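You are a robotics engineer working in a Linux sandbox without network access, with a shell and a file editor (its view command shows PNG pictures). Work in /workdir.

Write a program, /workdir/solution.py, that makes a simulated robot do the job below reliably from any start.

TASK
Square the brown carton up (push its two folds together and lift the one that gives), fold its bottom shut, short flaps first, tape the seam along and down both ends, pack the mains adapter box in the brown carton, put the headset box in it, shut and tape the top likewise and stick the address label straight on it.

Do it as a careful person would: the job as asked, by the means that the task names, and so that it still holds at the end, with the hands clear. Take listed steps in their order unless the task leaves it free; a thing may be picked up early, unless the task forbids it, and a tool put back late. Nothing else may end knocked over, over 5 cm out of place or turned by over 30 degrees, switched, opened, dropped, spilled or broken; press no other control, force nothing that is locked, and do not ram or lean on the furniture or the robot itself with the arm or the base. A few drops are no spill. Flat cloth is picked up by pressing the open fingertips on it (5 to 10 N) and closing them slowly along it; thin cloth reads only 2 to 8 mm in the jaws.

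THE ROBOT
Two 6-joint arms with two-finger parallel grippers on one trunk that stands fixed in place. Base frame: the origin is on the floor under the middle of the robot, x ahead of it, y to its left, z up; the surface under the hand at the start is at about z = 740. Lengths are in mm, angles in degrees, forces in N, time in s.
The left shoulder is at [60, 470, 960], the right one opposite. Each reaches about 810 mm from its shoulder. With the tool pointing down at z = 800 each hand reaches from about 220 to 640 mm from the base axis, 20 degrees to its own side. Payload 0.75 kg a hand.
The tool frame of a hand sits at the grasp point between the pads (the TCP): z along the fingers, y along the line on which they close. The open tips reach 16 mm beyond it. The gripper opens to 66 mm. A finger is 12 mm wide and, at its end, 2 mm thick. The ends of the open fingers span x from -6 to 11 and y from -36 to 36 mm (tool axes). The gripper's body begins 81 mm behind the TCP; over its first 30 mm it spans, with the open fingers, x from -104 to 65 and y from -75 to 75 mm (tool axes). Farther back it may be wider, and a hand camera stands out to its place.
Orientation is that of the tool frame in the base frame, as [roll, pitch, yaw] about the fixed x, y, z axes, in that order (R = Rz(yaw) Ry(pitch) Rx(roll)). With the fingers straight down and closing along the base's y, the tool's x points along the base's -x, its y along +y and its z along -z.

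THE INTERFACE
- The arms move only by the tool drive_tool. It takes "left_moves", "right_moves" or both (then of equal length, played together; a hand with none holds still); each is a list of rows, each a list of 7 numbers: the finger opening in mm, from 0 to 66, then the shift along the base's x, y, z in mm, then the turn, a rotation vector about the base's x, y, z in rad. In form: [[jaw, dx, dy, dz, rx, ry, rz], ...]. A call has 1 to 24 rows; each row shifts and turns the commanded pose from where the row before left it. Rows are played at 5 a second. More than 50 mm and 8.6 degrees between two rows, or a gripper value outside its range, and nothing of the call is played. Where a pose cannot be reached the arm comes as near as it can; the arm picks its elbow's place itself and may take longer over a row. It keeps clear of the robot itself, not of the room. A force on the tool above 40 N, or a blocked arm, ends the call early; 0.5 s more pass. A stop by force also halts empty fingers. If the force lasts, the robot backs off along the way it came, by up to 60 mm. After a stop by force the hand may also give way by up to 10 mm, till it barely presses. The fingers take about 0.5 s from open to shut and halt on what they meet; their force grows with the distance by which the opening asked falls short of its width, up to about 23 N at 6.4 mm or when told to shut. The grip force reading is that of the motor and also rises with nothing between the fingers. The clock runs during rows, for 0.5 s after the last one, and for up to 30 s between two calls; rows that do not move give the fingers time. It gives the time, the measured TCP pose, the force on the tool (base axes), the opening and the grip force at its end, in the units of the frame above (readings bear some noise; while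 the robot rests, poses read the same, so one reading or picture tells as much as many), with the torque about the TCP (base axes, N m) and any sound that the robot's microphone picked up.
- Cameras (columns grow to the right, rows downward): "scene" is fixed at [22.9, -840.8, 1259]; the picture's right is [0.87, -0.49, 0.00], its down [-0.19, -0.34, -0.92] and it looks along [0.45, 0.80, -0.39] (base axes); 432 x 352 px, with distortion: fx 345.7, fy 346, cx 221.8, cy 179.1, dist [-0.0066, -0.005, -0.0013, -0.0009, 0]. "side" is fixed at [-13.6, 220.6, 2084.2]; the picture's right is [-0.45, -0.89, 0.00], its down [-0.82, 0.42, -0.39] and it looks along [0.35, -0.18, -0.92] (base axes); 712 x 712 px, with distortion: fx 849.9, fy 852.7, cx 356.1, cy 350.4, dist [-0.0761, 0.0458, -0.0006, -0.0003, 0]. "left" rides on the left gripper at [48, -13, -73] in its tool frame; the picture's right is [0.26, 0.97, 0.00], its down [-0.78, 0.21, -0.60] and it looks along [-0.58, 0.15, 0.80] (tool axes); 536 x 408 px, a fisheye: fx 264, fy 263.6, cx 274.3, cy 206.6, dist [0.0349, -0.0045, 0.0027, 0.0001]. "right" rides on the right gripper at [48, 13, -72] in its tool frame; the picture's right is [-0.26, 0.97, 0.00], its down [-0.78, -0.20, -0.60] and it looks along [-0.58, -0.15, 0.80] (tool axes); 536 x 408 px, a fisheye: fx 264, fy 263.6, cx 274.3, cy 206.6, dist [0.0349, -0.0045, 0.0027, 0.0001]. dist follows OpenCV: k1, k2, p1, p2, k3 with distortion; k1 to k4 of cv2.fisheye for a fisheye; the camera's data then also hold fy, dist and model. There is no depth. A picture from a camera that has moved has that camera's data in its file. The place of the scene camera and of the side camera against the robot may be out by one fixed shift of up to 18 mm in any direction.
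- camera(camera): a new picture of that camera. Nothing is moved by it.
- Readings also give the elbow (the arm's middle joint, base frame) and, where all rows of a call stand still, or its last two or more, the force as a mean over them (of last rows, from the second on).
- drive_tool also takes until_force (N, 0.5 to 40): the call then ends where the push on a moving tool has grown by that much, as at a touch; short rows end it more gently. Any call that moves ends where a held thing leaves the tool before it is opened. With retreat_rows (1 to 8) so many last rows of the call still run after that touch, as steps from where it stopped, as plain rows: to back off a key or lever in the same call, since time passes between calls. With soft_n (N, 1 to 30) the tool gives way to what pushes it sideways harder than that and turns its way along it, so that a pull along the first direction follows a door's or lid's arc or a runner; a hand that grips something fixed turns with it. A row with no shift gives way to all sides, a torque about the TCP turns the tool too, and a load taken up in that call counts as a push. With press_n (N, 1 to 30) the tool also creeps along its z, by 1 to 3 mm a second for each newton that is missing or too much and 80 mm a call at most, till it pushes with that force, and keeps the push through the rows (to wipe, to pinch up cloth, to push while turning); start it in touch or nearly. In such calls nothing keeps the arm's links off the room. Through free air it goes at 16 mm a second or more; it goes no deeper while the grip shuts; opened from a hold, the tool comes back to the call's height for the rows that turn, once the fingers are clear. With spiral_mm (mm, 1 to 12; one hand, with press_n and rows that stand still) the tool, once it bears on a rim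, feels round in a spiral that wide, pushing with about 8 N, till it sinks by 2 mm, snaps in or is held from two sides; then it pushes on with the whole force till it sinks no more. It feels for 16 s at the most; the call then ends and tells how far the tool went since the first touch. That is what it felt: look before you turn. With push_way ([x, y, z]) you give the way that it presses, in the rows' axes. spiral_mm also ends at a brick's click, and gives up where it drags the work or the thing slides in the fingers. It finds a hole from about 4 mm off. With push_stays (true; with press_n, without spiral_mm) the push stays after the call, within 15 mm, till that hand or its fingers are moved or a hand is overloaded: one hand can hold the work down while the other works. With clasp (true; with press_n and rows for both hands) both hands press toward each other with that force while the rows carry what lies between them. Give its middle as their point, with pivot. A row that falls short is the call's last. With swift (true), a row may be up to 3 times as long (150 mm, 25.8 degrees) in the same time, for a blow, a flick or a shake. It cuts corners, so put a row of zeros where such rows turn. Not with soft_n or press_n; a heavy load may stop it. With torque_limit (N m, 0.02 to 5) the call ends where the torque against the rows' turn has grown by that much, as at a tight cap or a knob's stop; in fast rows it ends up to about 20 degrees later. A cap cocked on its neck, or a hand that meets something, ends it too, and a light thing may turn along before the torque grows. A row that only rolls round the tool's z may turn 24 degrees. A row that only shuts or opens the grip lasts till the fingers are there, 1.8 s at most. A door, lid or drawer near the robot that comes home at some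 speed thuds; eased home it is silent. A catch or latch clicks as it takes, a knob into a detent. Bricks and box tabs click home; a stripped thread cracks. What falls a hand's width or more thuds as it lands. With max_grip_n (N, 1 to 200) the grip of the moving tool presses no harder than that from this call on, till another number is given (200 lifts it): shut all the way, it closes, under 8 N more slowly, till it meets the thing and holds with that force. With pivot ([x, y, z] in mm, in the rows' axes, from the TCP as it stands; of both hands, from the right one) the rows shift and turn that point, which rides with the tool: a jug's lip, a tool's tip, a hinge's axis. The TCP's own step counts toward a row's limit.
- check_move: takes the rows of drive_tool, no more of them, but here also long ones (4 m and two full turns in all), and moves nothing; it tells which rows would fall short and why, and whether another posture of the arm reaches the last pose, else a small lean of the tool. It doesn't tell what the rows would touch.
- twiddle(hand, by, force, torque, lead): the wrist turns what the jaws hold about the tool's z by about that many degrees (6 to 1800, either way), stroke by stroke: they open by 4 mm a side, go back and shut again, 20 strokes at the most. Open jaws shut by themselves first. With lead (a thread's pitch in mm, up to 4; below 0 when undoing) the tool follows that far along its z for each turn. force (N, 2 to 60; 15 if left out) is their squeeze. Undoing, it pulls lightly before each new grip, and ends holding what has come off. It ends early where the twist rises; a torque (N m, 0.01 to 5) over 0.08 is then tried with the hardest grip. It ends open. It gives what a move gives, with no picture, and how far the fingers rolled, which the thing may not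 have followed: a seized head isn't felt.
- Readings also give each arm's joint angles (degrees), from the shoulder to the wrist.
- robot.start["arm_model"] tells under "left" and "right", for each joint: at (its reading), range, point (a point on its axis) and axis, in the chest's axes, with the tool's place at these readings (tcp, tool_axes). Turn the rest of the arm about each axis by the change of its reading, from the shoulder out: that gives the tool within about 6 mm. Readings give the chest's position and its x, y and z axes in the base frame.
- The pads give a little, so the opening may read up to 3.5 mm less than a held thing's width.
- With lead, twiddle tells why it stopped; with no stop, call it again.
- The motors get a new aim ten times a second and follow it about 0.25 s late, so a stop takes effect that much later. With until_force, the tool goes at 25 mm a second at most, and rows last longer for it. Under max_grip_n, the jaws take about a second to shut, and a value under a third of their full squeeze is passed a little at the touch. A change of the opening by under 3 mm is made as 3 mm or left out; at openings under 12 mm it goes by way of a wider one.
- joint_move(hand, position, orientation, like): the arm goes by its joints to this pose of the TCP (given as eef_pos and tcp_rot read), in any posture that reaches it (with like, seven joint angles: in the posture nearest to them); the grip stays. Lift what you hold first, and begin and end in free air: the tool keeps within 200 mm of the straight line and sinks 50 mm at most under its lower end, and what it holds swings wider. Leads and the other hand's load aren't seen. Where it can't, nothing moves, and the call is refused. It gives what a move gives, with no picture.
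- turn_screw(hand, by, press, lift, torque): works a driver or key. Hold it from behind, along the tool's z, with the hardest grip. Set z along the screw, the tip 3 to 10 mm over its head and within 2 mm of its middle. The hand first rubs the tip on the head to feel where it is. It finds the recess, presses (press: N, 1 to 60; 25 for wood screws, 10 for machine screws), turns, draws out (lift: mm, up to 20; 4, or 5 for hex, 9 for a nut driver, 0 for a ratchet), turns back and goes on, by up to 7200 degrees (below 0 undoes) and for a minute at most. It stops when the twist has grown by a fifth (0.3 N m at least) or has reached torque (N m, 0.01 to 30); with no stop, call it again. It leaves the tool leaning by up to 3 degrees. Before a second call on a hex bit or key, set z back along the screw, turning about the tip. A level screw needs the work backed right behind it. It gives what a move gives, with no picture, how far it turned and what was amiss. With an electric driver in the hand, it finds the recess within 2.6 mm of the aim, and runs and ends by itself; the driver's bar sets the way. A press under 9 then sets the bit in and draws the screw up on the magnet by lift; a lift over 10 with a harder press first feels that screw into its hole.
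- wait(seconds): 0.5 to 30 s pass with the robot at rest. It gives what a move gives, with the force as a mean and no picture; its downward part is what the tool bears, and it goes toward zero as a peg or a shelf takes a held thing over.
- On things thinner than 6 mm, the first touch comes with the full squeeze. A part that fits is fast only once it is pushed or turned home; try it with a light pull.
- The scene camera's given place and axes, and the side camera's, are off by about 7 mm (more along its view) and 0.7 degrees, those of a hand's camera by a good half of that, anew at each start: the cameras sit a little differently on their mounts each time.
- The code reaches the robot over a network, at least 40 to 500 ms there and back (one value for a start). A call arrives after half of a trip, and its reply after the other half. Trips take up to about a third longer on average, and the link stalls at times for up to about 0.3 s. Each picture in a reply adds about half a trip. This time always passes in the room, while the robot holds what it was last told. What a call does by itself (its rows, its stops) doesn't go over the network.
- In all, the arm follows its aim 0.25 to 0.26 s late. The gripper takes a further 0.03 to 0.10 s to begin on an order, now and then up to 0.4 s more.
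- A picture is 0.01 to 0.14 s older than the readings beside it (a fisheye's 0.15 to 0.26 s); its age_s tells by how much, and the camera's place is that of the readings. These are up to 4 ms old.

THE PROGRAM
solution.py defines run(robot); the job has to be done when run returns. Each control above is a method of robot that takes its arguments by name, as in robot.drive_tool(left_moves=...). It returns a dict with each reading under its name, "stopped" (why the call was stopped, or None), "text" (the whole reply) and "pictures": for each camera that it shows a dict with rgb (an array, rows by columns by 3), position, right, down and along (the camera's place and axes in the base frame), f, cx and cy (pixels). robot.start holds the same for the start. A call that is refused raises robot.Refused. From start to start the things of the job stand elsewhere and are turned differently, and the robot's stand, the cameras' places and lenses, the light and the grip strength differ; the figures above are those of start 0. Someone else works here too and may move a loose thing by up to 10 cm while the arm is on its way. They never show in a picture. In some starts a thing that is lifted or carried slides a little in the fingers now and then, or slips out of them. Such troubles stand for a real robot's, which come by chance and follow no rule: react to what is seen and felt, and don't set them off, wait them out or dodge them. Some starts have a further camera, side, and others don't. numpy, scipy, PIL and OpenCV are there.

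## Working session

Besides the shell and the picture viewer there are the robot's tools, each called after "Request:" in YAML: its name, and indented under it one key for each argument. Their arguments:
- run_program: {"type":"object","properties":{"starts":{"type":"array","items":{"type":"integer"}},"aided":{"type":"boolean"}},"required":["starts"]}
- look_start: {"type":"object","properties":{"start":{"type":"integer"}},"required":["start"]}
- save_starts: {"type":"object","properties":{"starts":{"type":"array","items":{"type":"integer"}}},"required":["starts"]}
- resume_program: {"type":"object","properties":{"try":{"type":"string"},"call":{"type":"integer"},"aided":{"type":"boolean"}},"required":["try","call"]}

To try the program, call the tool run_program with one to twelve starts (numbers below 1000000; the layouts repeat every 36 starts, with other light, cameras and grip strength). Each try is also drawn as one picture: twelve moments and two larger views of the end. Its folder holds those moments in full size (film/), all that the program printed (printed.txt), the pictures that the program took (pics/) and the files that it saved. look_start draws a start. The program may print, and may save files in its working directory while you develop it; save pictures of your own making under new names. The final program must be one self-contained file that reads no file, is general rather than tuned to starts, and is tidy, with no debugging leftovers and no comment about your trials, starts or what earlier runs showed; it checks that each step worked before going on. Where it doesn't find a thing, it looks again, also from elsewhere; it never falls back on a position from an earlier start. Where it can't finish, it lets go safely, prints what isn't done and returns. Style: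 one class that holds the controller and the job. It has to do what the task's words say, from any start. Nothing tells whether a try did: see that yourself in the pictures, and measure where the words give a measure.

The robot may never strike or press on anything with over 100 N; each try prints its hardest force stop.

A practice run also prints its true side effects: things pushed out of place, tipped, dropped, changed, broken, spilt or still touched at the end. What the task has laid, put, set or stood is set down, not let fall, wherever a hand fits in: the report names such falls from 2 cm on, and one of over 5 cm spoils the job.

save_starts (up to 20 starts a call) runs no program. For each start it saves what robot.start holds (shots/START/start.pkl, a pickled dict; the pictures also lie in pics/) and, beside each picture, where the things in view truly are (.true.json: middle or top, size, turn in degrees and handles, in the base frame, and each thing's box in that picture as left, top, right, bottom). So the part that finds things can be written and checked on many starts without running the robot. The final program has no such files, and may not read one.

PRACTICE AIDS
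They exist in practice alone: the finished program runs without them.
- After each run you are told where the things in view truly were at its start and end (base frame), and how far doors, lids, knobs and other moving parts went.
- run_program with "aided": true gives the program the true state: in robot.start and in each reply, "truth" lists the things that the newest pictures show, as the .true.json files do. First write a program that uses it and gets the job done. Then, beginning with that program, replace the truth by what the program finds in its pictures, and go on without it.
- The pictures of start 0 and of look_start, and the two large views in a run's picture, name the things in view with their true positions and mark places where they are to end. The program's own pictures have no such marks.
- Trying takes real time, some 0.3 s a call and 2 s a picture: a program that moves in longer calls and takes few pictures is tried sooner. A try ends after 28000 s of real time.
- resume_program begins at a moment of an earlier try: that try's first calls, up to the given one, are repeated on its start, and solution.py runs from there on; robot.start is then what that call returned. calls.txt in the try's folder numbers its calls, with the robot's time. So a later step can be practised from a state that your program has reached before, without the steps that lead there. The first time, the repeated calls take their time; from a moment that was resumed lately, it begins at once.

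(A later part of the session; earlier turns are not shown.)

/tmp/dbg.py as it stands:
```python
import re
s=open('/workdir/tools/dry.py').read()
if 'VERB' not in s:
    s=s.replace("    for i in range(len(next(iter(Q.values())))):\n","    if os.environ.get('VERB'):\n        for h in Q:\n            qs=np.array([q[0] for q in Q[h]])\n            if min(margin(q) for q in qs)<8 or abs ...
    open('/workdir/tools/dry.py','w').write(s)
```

View /workdir/view/a.png

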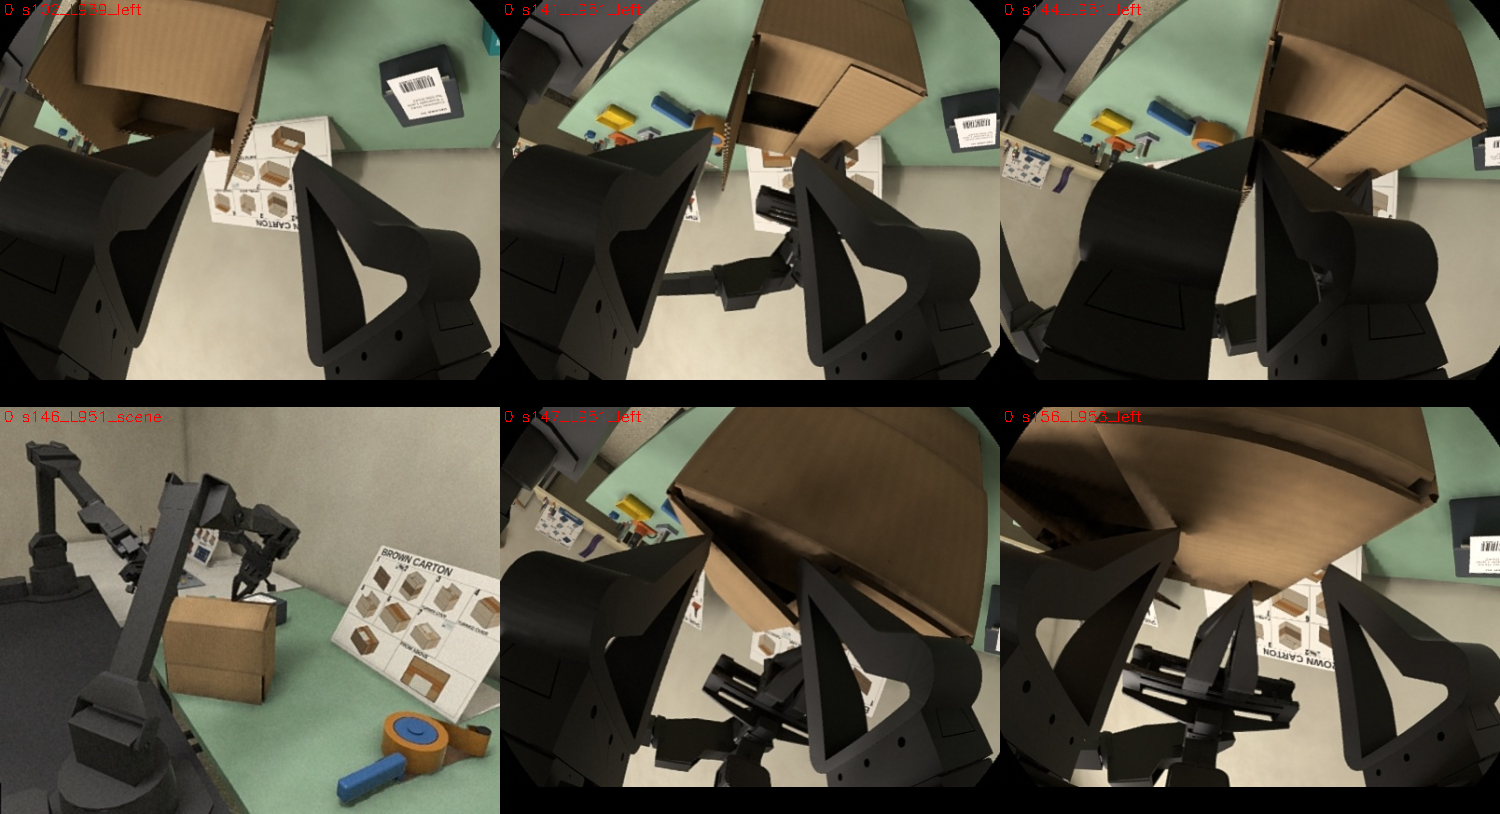

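```bash
cd /workdir; wc -l src/main.py tools/dbg.py; sed -n 1,520p src/main.py
```

```text
 1381 src/main.py
   88 tools/dbg.py
 1469 total
"""Erect, pack, tape and label the brown carton with two arms and the cameras on their hands.

Lengths are in mm, angles in degrees and forces in N, in the base frame unless said otherwise.
A place is (x, y, yaw). The carton's own frame has a along its seam (from the left hand's end to
the right hand's), b across it (away from the robot) and z up from the hinges of its upper flaps.
"""
import itertools
import math

import cv2
import numpy as np
from scipy.spatial.transform import Rotation


def vec(*values):
    return np.array(values, float)


def sin(angle):
    return math.sin(math.radians(angle))


def cos(angle):
    return math.cos(math.radians(angle))


def cross(a, b):
    return vec(a[1] * b[2] - a[2] * b[1], a[2] * b[0] - a[0] * b[2], a[0] * b[1] - a[1] * b[0])


def norm(v):
    return math.sqrt(v @ v)


def unit(v):
    return v / (norm(v) + 1e-12)


def heading(yaw):
    return vec(cos(yaw), sin(yaw), 0)


def lean(toward, tilt):
    """The direction that leans by tilt from straight down toward a level direction."""
    return toward * sin(tilt) - Z * cos(tilt)


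def rot(axis, angle):
    x, y, z = unit(axis)
    skew = np.array([[0, -z, y], [z, 0, -x], [-y, x, 0]])
    return EYE + sin(angle) * skew + (1 - cos(angle)) * skew @ skew


def rotvec(matrix):
    return Rotation.from_matrix(matrix).as_rotvec()


def frame(z, x):
    """The axes whose z is given and whose x lies as near as it can to the given one."""
    z = unit(z)
    x = unit(x - z * (x @ z))
    return np.array([x, cross(z, x), z]).T


def wrap(angle, period=360):
    return (angle + period / 2) % period - period / 2


def grid(*axes):
    return np.array(list(itertools.product(*axes)), float)


def disc(x, y, radius, *levels):
    return np.array([(x + radius * cos(a), y + radius * sin(a), z) for z in levels for a in range(0, 360, 12)])


def placed(points, place, z):
    return points @ rot(Z, place[2]).T + vec(place[0], place[1], z)


EYE = np.eye(3)
X, Y, Z = EYE
HANDS = ("left", "right")
SIDE = {"left": -1, "right": 1}

# The arms: geometry, joint ranges and how far the soft joints give (degrees per N m).
SHOULDER = {"left": vec(60, 470, 960), "right": vec(60, -470, 960)}
UPPER_ARM, FOREARM, TOOL, REACH = 305.94, 300, 199.7, 599
LOWEST, HIGHEST = vec(-175, -104, 2, -175, -105, -175), vec(175, 70, 178, 175, 126, 175)
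COMPLIANCE = vec(0.6, 0.4, 0.35, 0.7, 0.7, 2.5)

# The hand, in its tool frame.
TIP, CORNER = vec(5, 0, 16), vec(8.7, 0, 16)
FINGER = np.array([(x, y, z) for xs, y, z in (((-1, 11), 2, 16), ((-8, 14), 7, 0), ((-16, 18), 13, -20),
                                              ((-32, -5, 22), 24, -52)) for x in xs], float)
FINGER_END = np.vstack([grid((-1, 8.7), (33, 34.1), (16,)), grid((-7.6, 16.8), (33, 46.9), (-20,))])
BODY = np.vstack([grid((-36, 22), range(-75, 76, 30), (-81, -111)), grid((-104, -70), (-22, 22), (-88, -125)),
                  grid((65,), (-26, 0, 26), (-70, -98)), grid((-28, 28), (-28, 28), (-150, -215))])

# Pictures are redrawn as by a pinhole camera; WOBBLE is how far a camera may be from where it is reckoned.
PICTURE, FOCAL, CENTRE = (720, 520), 240, vec(360, 260)
WOBBLE = vec(2.5, 2.5, 2.5, 0.35, 0.35, 0.35)

# The things. The carton's upper hinges are at SLEEVE while it stands on open flaps, else at UPRIGHT.
TABLE, SLEEVE, UPRIGHT = 740, 916, 842
ADAPTER, HEADSET, LABEL, GUN = "mains adapter box", "headset box", "address label", "tape gun"
BOXES = {ADAPTER: ("teal", vec(100, 54, 36)), HEADSET: ("pink", vec(85, 52, 32))}
LABEL_Z, GUN_Z, GUN_WEIGHT = 815, 769, 4.3
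ROLLER, NOSE = vec(141, -51, 0), vec(153, -14, -29)
GUN_PARTS = [grid((-152, -25), (-26, -7), (-15, 15)), disc(35, 10, 35, 24.5)]
GUN_BODY = np.vstack([disc(35, 10, 53, -27, 27)[::3], grid((100, 153), (-63, -20), (-29, 29))])
# Room that each thing takes: middle, half sizes, corner radius and height, in its own frame.
SOLIDS = {ADAPTER: [(0, 0, 50, 27, 0, 36)], HEADSET: [(0, 0, 42.5, 26, 0, 32)],
          LABEL: [(26, 0, 59, 60, 0, 75), (0, 0, 57, 38, 0, 77)],
          GUN: [(-88, -16, 66, 11, 0, 46), (35, 10, 0, 0, 53, 60), (110, -35, 43, 28, 0, 58)]}


class Packer:
    """The controller and the job."""

    def __init__(self, robot):
        self.robot = robot
        self.reading = robot.start
        self.heard = ""
        self.offset = {hand: np.zeros(6) for hand in HANDS}
        self.aim, self.sent, self.push, self.drift, self.lens, self.mount, self.tint = ({} for _ in range(7))
        self.jaw = dict.fromkeys(HANDS, 66.0)
        for hand in HANDS:
            self.resync(hand)
            self.set_up_camera(hand)
        self.trial = None
        self.things, self.plan = {}, {}
        self.edge, self.free, self.backdrop = None, None, None
        self.top, self.carton, self.along, self.across = None, None, X, Y
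        self.grip = None

    # ---------------------------------------------------------------- kinematics

    @staticmethod
    def links(hand, q):
        """The tool's position and axes, and each joint's axis and a point on it."""
        side, shoulder = SIDE[hand], SHOULDER[hand]
        base = rot(Z, side * q[0])
        elbow = shoulder + base @ rot(Y, q[1]) @ vec(60, 0, 300)
        fore = base @ rot(Y, q[1] + q[2])
        wrist = elbow + FOREARM * fore[:, 2]
        rolled = fore @ rot(Z, side * q[3])
        axes = rolled @ rot(Y, q[4]) @ rot(Z, side * q[5])
        joints = np.array([side * Z, base[:, 1], base[:, 1], side * fore[:, 2], rolled[:, 1], side * axes[:, 2]])
        return wrist + TOOL * axes[:, 2], axes, joints, np.array([shoulder, shoulder, elbow, wrist, wrist, wrist])

    def tool(self, hand, q=None):
        """The tool's position and axes at these joint angles, or where it is aimed."""
        return self.links(hand, self.aim[hand] if q is None else q)[:2]

    def joints(self, hand):
        return np.delete(vec(*self.reading[hand + "_joint angles"]), 2) + self.offset[hand]

    def fingertip(self, hand):
        position, axes = self.tool(hand, self.joints(hand))
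        return position + axes @ TIP

    def gap(self, hand):
        return self.reading[hand + "_finger_gap"]

    def margin(self, hand, q):
        read = q - self.offset[hand]
        return min((read - LOWEST).min(), (HIGHEST - read).min())

    def solve(self, hand, position, axes, like=None):
        """Joint angles for a pose, and by how much the tool had to lean for the arm to reach it."""
        side, outward = SIDE[hand], position - SHOULDER[hand]
        for slack in range(26):
            leant = rot(cross(axes[:, 2], outward), slack) @ axes if slack else axes
            wrist = outward - TOOL * leant[:, 2]
            far = norm(wrist)
            if not 100 < far < REACH:
                continue
            turn, rise = np.degrees([math.atan2(wrist[1], wrist[0]), math.acos(wrist[2] / far)])
            upper = math.degrees(math.acos((UPPER_ARM ** 2 + far ** 2 - FOREARM ** 2) / (2 * UPPER_ARM * far)))
            lower = math.degrees(math.acos((FOREARM ** 2 + far ** 2 - UPPER_ARM ** 2) / (2 * FOREARM * far)))
            m = (rot(Z, turn) @ rot(Y, rise + lower)).T @ leant
            postures = [np.r_[side * turn, rise - upper - 11.31, upper + lower + 11.31, np.degrees(
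                [side * math.atan2(s * m[1, 2], s * m[0, 2]), s * math.acos(max(-1, min(1, m[2, 2]))),
                 side * math.atan2(s * m[2, 1], -s * m[2, 0])])] for s in ((1,) if like is None else (1, -1))]
            q = postures[0] if like is None else min(postures, key=lambda p: np.abs(p - like).sum())
            if self.margin(hand, q) > 1:
                return q, slack
        raise RuntimeError(f"the {hand} arm cannot reach {position.round()}")

    def command(self, hand, q, push):
        """The pose to command so that the soft joints come to q against weight, friction and a push."""
        position, axes, joints, points = self.links(hand, q)

        def torques(point, force):
            return (np.cross(point - points, force) * joints).sum(1) / 1000

        weight = sum(torques(point, -10 * mass * Z) * (np.arange(6) <= last) for mass, point, last in
                     ((1.0, points[2], 1), (0.6, points[3], 2), (0.9, points[3] + 80 * axes[:, 2], 5)))
        bend = COMPLIANCE * (torques(position, push[:3]) + joints @ push[3:])
        friction = vec(0.32, 0.2, 0.28, 0.15, 0.15, 0.33) + abs(weight) * vec(0, 0.058, 0.055, 0, 0, 0)
        sag = -weight * vec(0, 0.13, 0.12, 0.6, 0.6, 0)
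        if hand == "right" and self.grip is not None:
            load = COMPLIANCE * torques(position + axes @ vec(52, 0, 45), GUN_WEIGHT * Z)
            sag, friction = sag + load, friction + 0.15 * abs(load)
        change = q - self.aim[hand] + 0.3 * (bend - COMPLIANCE * (
            torques(position, self.push[hand][:3]) + joints @ self.push[hand][3:]))
        self.drift[hand] = np.clip(self.drift[hand] + change / 0.1, -1, 1)
        self.aim[hand], self.push[hand] = q, push
        return self.tool(hand, q - self.offset[hand] + bend + sag + friction * self.drift[hand])

    # ---------------------------------------------------------------- moving

    @staticmethod
    def pose(point, axes, jaw, force=np.zeros(3), part=TIP):
        """A waypoint that brings a part of the tool to a point and pushes there with a force."""
        arm = axes @ part
        return point - arm, axes, jaw, np.r_[force, cross(arm, force) / 1000]

    def shifted(self, hand, shift, jaw=None):
        position, axes = self.tool(hand)
        return position + shift, axes, self.jaw[hand] if jaw is None else jaw, np.zeros(6)

    def note(self, reply):
        self.reading = reply
        self.heard += reply.get("heard") or ""

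    def resync(self, hand):
        self.aim[hand], self.push[hand], self.drift[hand] = self.joints(hand), np.zeros(6), np.zeros(6)
        self.sent[hand] = self.tool(hand, self.aim[hand] - self.offset[hand])

    def anchor(self, hand, waypoint):
        """Go to a pose in free air by an absolute move, from which later rows are counted."""
        q = self.solve(hand, *waypoint[:2])[0]
        position, axes = self.sent[hand] = self.command(hand, q, np.zeros(6))
        self.note(self.robot.joint_move(
            hand=hand, position=position.tolist(), like=np.insert(q - self.offset[hand], 2, 0).tolist(),
            orientation=Rotation.from_matrix(axes).as_euler("xyz", degrees=True).tolist()))

    def play(self, paths, **options):
        """Drive the hands through lists of (joint angles, jaw, push)."""
        for first in range(0, max(map(len, paths.values())), 24):
            rows = {hand + "_moves": [self.row(hand, *point) for point in path[first:first + 24]]
                    for hand, path in paths.items()}
            self.note(self.robot.drive_tool(**rows, **options))
            trouble = self.reading["stopped"] or next((key for key in self.reading if "out of reach" in key), None)
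            if trouble:
                for hand in HANDS:
                    self.resync(hand)
                raise RuntimeError(f"a move was cut short ({trouble})")

    def row(self, hand, q, jaw, push):
        position, axes = self.command(hand, q, push)
        was_position, was_axes = self.sent[hand]
        shift, turn = position - was_position, rotvec(axes @ was_axes.T)
        shift, turn = unit(shift) * min(norm(shift), 49.5), unit(turn) * min(norm(turn), 0.149)
        self.sent[hand] = was_position + shift, Rotation.from_rotvec(turn).as_matrix() @ was_axes
        self.jaw[hand] = jaw
        return [float(jaw), *shift.tolist(), *turn.tolist()]

    def move(self, left=None, right=None, step=30, turn=6, **options):
        """Move one hand or both along straight lines through waypoints, by about step mm a row."""
        routes = {hand: route if isinstance(route, list) else [route]
                  for hand, route in zip(HANDS, (left, right)) if route is not None}
        if self.trial is not None:
            for hand, route in routes.items():
                for waypoint in route:
                    self.imagine(hand, waypoint, self.aim[hand])
            return
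        last = {hand: (*self.tool(hand), self.jaw[hand], self.push[hand]) for hand in routes}
        paths = {hand: [(self.aim[hand],)] for hand in routes}
        for goals in zip(*routes.values()):
            legs = {hand: (last[hand], goal, rotvec(goal[1] @ last[hand][1].T)) for hand, goal in zip(routes, goals)}
            count = math.ceil(max(max(norm(b[0] - a[0]) / step, math.degrees(norm(spin)) / turn,
                                      norm(b[3][:3] - a[3][:3]) / 2.5, 1) for a, b, spin in legs.values()) - 1e-6)
            for hand, (a, b, spin) in legs.items():
                for t in np.arange(1, count + 1) / count:
                    axes = rot(spin, t * math.degrees(norm(spin))) @ a[1]
                    q = self.solve(hand, a[0] + t * (b[0] - a[0]), axes, paths[hand][-1][0])[0]
                    self.expect(np.abs(q - paths[hand][-1][0]).max() < 60, f"the {hand} wrist would whirl round")
                    paths[hand].append((q, b[2], a[3] + t * (b[3] - a[3])))
                last[hand] = b
        self.play({hand: path[1:] for hand, path in paths.items()}, **options)

    def both(self, waypoint, stages, **options):
        """Move both hands through waypoint(hand, *stage) for each stage."""
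        self.move(*([waypoint(hand, *stage) for stage in stages] for hand in HANDS), **options)

    def swing(self, left=None, right=None):
        """Go by the joints through free air, arching over what stands in the way."""
        goals = {hand: goal for hand, goal in zip(HANDS, (left, right)) if goal is not None}
        if self.trial is not None:
            for hand, goal in goals.items():
                self.imagine(hand, goal, None)
            return
        curves = {hand: self.arch(hand, self.solve(hand, *goal[:2])[0]) for hand, goal in goals.items()}
        count = 1
        for hand, curve in curves.items():
            qs = np.array([curve(t) for t in np.linspace(0, 1, 13)])
            poses = [self.tool(hand, q) for q in qs]
            count = max(count, 12 * np.abs(np.diff(qs, axis=0)).max() / 9, *(
                12 * max(norm(b[0] - a[0]) / 34, norm(rotvec(b[1] @ a[1].T)) / 0.12) for a, b in zip(poses, poses[1:])))
        times = np.arange(1, math.ceil(count) + 1) / math.ceil(count)
        self.play({hand: [(curve(t), goals[hand][2], np.zeros(6)) for t in times] for hand, curve in curves.items()})

    def arch(self, hand, goal):
        start = self.aim[hand]

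        def curve(height):
            return lambda t: start + t * (goal - start) - vec(0, height * sin(180 * t), 0, 0, 0, 0)

        def cost(height):
            points = np.vstack([self.hand_points(hand, curve(height)(t), 66) for t in np.linspace(0.1, 0.9, 9)])
            return 0.3 * height + sum(max(0, 30 - room) for room in self.clearances(points, True).values())

        return curve(min(range(0, 25, 4), key=cost))

    def settle(self):
        self.note(self.robot.wait(seconds=0.5))

    def rest_pose(self, hand):
        return self.pose(vec(300, -300 * SIDE[hand], 1040), frame(-Z, -heading(45 * SIDE[hand])), 66)

    @staticmethod
    def expect(condition, trouble):
        if not condition:
            raise RuntimeError(trouble)

    # ---------------------------------------------------------------- planning

    def hand_points(self, hand, q, jaw):
        position, axes = self.tool(hand, q)
        finger = FINGER + Y * jaw / 2
        points = [BODY, finger, finger * vec(1, -1, 1)]
        if hand == "right" and self.grip is not None:
            points.append((GUN_BODY - self.grip[0]) @ self.grip[1])
        return position + np.vstack(points) @ axes.T

    def clearances(self, points, with_carton=False):
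        """How far a cloud of points keeps from each thing, the robot's stand and the leaflet."""
        solids = {name: (place, SOLIDS[name]) for name, place in self.things.items()}
        solids["stand"] = vec(0, 0, 0), [(0, 0, 182, 700, 0, 88), (60, 470, 0, 0, 130, 260), (60, -470, 0, 0, 130, 260)]
        if with_carton and self.carton is not None:
            corners = (np.vstack([part for _, part in self.carton_shape(self.carton)]) - self.at(0, 0, 0))
            halves = np.abs(corners @ self.along).max(), np.abs(corners @ self.across).max()
            solids["carton"] = self.carton, [(0, 0, *halves, 0, corners[:, 2].max() + self.at(0, 0, 0)[2] - TABLE)]
        room = {}
        for name, (place, parts) in solids.items():
            local = (points - vec(place[0], place[1], TABLE)) @ rot(Z, place[2])
            room[name] = math.inf
            for u, v, half_u, half_v, radius, height in parts:
                out = np.abs(local[:, :2] - (u, v)) - (half_u, half_v)
                aside = np.hypot(*np.maximum(out, 0).T) + np.minimum(out.max(1), 0) - radius
                above = local[:, 2] - height
                apart = np.hypot(np.maximum(aside, 0), np.maximum(above, 0)) + np.minimum(np.maximum(aside, above), 0)
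                room[name] = min(room[name], apart.min())
        if self.backdrop is not None:
            foot = np.interp(points[:, 1], *self.backdrop)
            room["leaflet"] = np.maximum(foot + 0.33 * (points[:, 2] - TABLE) - points[:, 0], points[:, 2] - 1010).min()
        return room

    def imagine(self, hand, waypoint, like):
        q, slack = self.solve(hand, *waypoint[:2], like)
        self.aim[hand] = q
        strain = slack + max(0, 6 - self.margin(hand, q)) + 0.7 * max(0, 11 - abs(q[4]))
        self.expect(strain < self.trial["limit"] and (like is None or np.abs(q - like).max() < 120), "too awkward")
        self.trial["strain"] = max(self.trial["strain"], strain)
        self.trial["points"].append(self.hand_points(hand, q, waypoint[2]))

    def rehearse(self, motion, limit=math.inf, ignore=(), with_carton=False):
        """Go through a motion in thought: how awkward and cramped it is, and the room that it takes."""
        kept = dict(self.aim), self.top, self.carton, self.grip
        self.trial = trial = {"strain": 0, "limit": limit, "points": []}
        try:
            motion()
            points = np.vstack(trial["points"])
            cost = trial["strain"]
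            for name, room in self.clearances(points, with_carton).items():
                if name in ignore:
                    cost += 2 * (name in BOXES and room < 12)
                else:
                    cost += max(0, (3 if name == "stand" else 15) - room)
            return cost, points
        except RuntimeError:
            return math.inf, None
        finally:
            self.trial, (self.aim, top, carton, self.grip) = None, kept
            self.assume(carton, top)

    def choose(self, options, motion, dislike=lambda option: 0, **rehearsal):
        """The option with which a motion goes best, and the room that the motion then takes."""
        best = math.inf, None, None
        for option in sorted(options, key=dislike):
            if dislike(option) >= best[0]:
                break
            cost, points = self.rehearse(lambda: motion(option), best[0] - dislike(option), **rehearsal)
            if cost + dislike(option) < best[0]:
                best = cost + dislike(option), option, points
        self.expect(best[0] < math.inf, "there is no way within the arms' reach")
        return best[1:]

    def assume(self, carton, top):
        """Take the carton to be at (x, y, yaw, skew and its near, right, far and left flaps' angles)."""
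        self.top = top
        self.carton = None if carton is None else np.r_[carton, np.zeros(8 - len(carton))]
        if carton is not None:
            self.along, self.across = heading(carton[2]), heading(carton[2] + 90)
        if self.trial is not None:
            blend = np.linspace(0, 1, 9)[:, None, None]
            for _, part in self.carton_shape(self.carton):
                self.trial["points"].append((part[:4] * blend + part[4:] * (1 - blend)).reshape(-1, 3))

    def at(self, a, b, z):
        return vec(*self.carton[:2], (self.top or TABLE) + z) + a * self.along + b * self.across

    # ---------------------------------------------------------------- seeing

    def set_up_camera(self, hand):
        picture = self.robot.start["pictures"][hand]
        axes = Rotation.from_euler("xyz", self.robot.start[hand + "_tcp_rot"], degrees=True).as_matrix()
        self.mount[hand] = (axes.T @ (vec(*picture["position"]) - self.robot.start[hand + "_eef_pos"]),
                            axes.T @ np.array([picture["right"], picture["down"], picture["along"]]).T)
        lens = np.array([[picture["f"], 0, picture["cx"]], [0, picture["fy"], picture["cy"]], [0, 0, 1]])
        pinhole = np.array([[FOCAL, 0, CENTRE[0]], [0, FOCAL, CENTRE[1]], [0, 0, 1]])
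        self.lens[hand] = cv2.fisheye.initUndistortRectifyMap(lens, vec(*picture["dist"]), EYE, pinhole, PICTURE,
                                                              cv2.CV_16SC2)

    def viewpoint(self, hand, target, yaw, tilt, distance, roll=0):
        """A pose from which the hand's camera sees a target clear of the fingers."""
        camera = target - distance * lean(heading(yaw), tilt)
        outward = (camera - SHOULDER[hand]) * vec(1, 1, 0)
        camera -= unit(outward) * max(0, norm(outward) - math.sqrt(560 ** 2 - (camera[2] - 830) ** 2))
        axes = frame(target - camera, -heading(yaw)) @ rot(Z, roll) @ rot(Y, 15)
        return self.pose(camera, axes, 66, part=self.mount[hand][0])

    def snap(self, *hands):
        """New views: hue (log red and blue over green) and log brightness, each against the table's."""
        self.settle()
        views = []
        for hand in hands:
            rgb = self.robot.camera(camera=hand)["pictures"][hand]["rgb"]
            views.append(self.develop(hand, rgb, self.joints(hand) - self.offset[hand]))
        return views

    def develop(self, hand, rgb, read):
        flat = cv2.remap(np.ascontiguousarray(rgb), *self.lens[hand], cv2.INTER_LINEAR)
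        red, green, blue = cv2.split(np.log(cv2.GaussianBlur(flat.astype(np.float32), (0, 0), 0.8) + 4))
        hue = np.stack([red - green, blue - green, np.maximum(np.maximum(red, green), blue)])
        if hand not in self.tint:
            greens = hue[:, (hue[0] < -0.05) & (hue[1] < -0.05) & (hue[2] > 4)]
            self.expect(greens.shape[1] > 3000, "the table is not in view")
            tint = np.median(greens, 1)
            for _ in range(4):
                tint = np.median(greens[:, np.hypot(greens[0] - tint[0], greens[1] - tint[1]) < 0.08], 1)
            self.tint[hand] = tint.astype(np.float32)[:, None, None]
        return {"hand": hand, "read": read, "hue": hue - self.tint[hand]}

    @staticmethod
    def colour(view, name):
        """A map that is 1 where a view has a colour, -1 where it has not and 0 on the dark robot."""
        if name not in view:
            r, b, light = view["hue"]
            leads = {"table": lambda: (0.1 - r, r + 0.3, 0.13 - b, b + 0.2),
                     "card": lambda: (r - b - 0.31, 0.12 - b, r - 0.12),
                     "orange": lambda: (r - b - 0.76, r - 0.2, -0.2 - b),
                     "blue": lambda: (b - r - 0.3, b - 0.2),
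                     "teal": lambda: ((-r - 0.35) / 2, 0.38 - b),
                     "pink": lambda: ((r - 0.55) / 2, b - 0.25),
                     "dark": lambda: (-0.3 * (light + 0.7),),
                     "white": lambda: (light / 2 + 0.02, r - 0.07, 0.35 - r, b + 0.03, 0.35 - b)}[name]()
            level = np.clip(10 * np.minimum.reduce(leads), -1, 1)
            if name in ("teal", "pink", "white"):
                level = cv2.morphologyEx(level, cv2.MORPH_CLOSE, cv2.getStructuringElement(cv2.MORPH_ELLIPSE, (9, 9)))
            if name not in ("white", "dark"):
                level[(light < -1.9) | ((light < -0.5) & (abs(r - 0.19) < 0.13) & (abs(b - 0.15) < 0.17))] = 0
            view[name] = level
        return view[name]

    def eye(self, view, error=np.zeros(12)):
        """A view's camera position and axes, given further errors of the joints and of the mount."""
        hand = view["hand"]
        position, axes = self.tool(hand, view["read"] + self.offset[hand] + error[:6])
        place, turn = self.remounted(hand, error[6:])
        return position + axes @ place, axes @ turn

    def remounted(self, hand, error):
        """A camera's place and axes on its hand, shifted and turned about the fingertips."""
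        place, turn = self.mount[hand]
        twist = rot(error[3:], norm(error[3:]))
        return TIP + twist @ (place - TIP) + error[:3], twist @ turn

    @staticmethod
    def project(points, eye, wobble=np.zeros(6)):
        seen = (points - eye[0]) @ eye[1] @ rot(wobble[3:], norm(wobble[3:])) + wobble[:3]
        return np.clip(CENTRE + FOCAL * seen[:, :2] / np.maximum(seen[:, 2:], 5), -4000, 4000)

    @staticmethod
    def outlines(parts, pixels):
        """For each colour of a shape: its silhouette, and the corners round each of its parts."""
        result, first = {}, 0
        for colour, part in parts:
            hull = first + cv2.convexHull(pixels[first:first + len(part)].astype(np.float32), returnPoints=False)[:, 0]
            if colour not in result:
                result[colour] = np.zeros(PICTURE[::-1], np.uint8), []
            cv2.fillConvexPoly(result[colour][0], np.round(8 * pixels[hull]).astype(np.int32), 1, shift=3)
            result[colour][1].append(hull)
            first += len(part)
        return result

    def coverage(self, views, parts):
        """Pixels of a shape's silhouette that have its colour, less those that have not."""
        points, total = np.vstack([part for _, part in parts]), 0
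        for view in views:
            for colour, (mask, _) in self.outlines(parts, self.project(points, self.eye(view))).items():
                total += cv2.mean(self.colour(view, colour), mask)[0] * cv2.countNonZero(mask)
        return total

    def edges(self, view, parts, pixels, reach):
        """Samples along a silhouette: two corners, the blend, the normal, and the way to the seen edge."""
        samples = []
```

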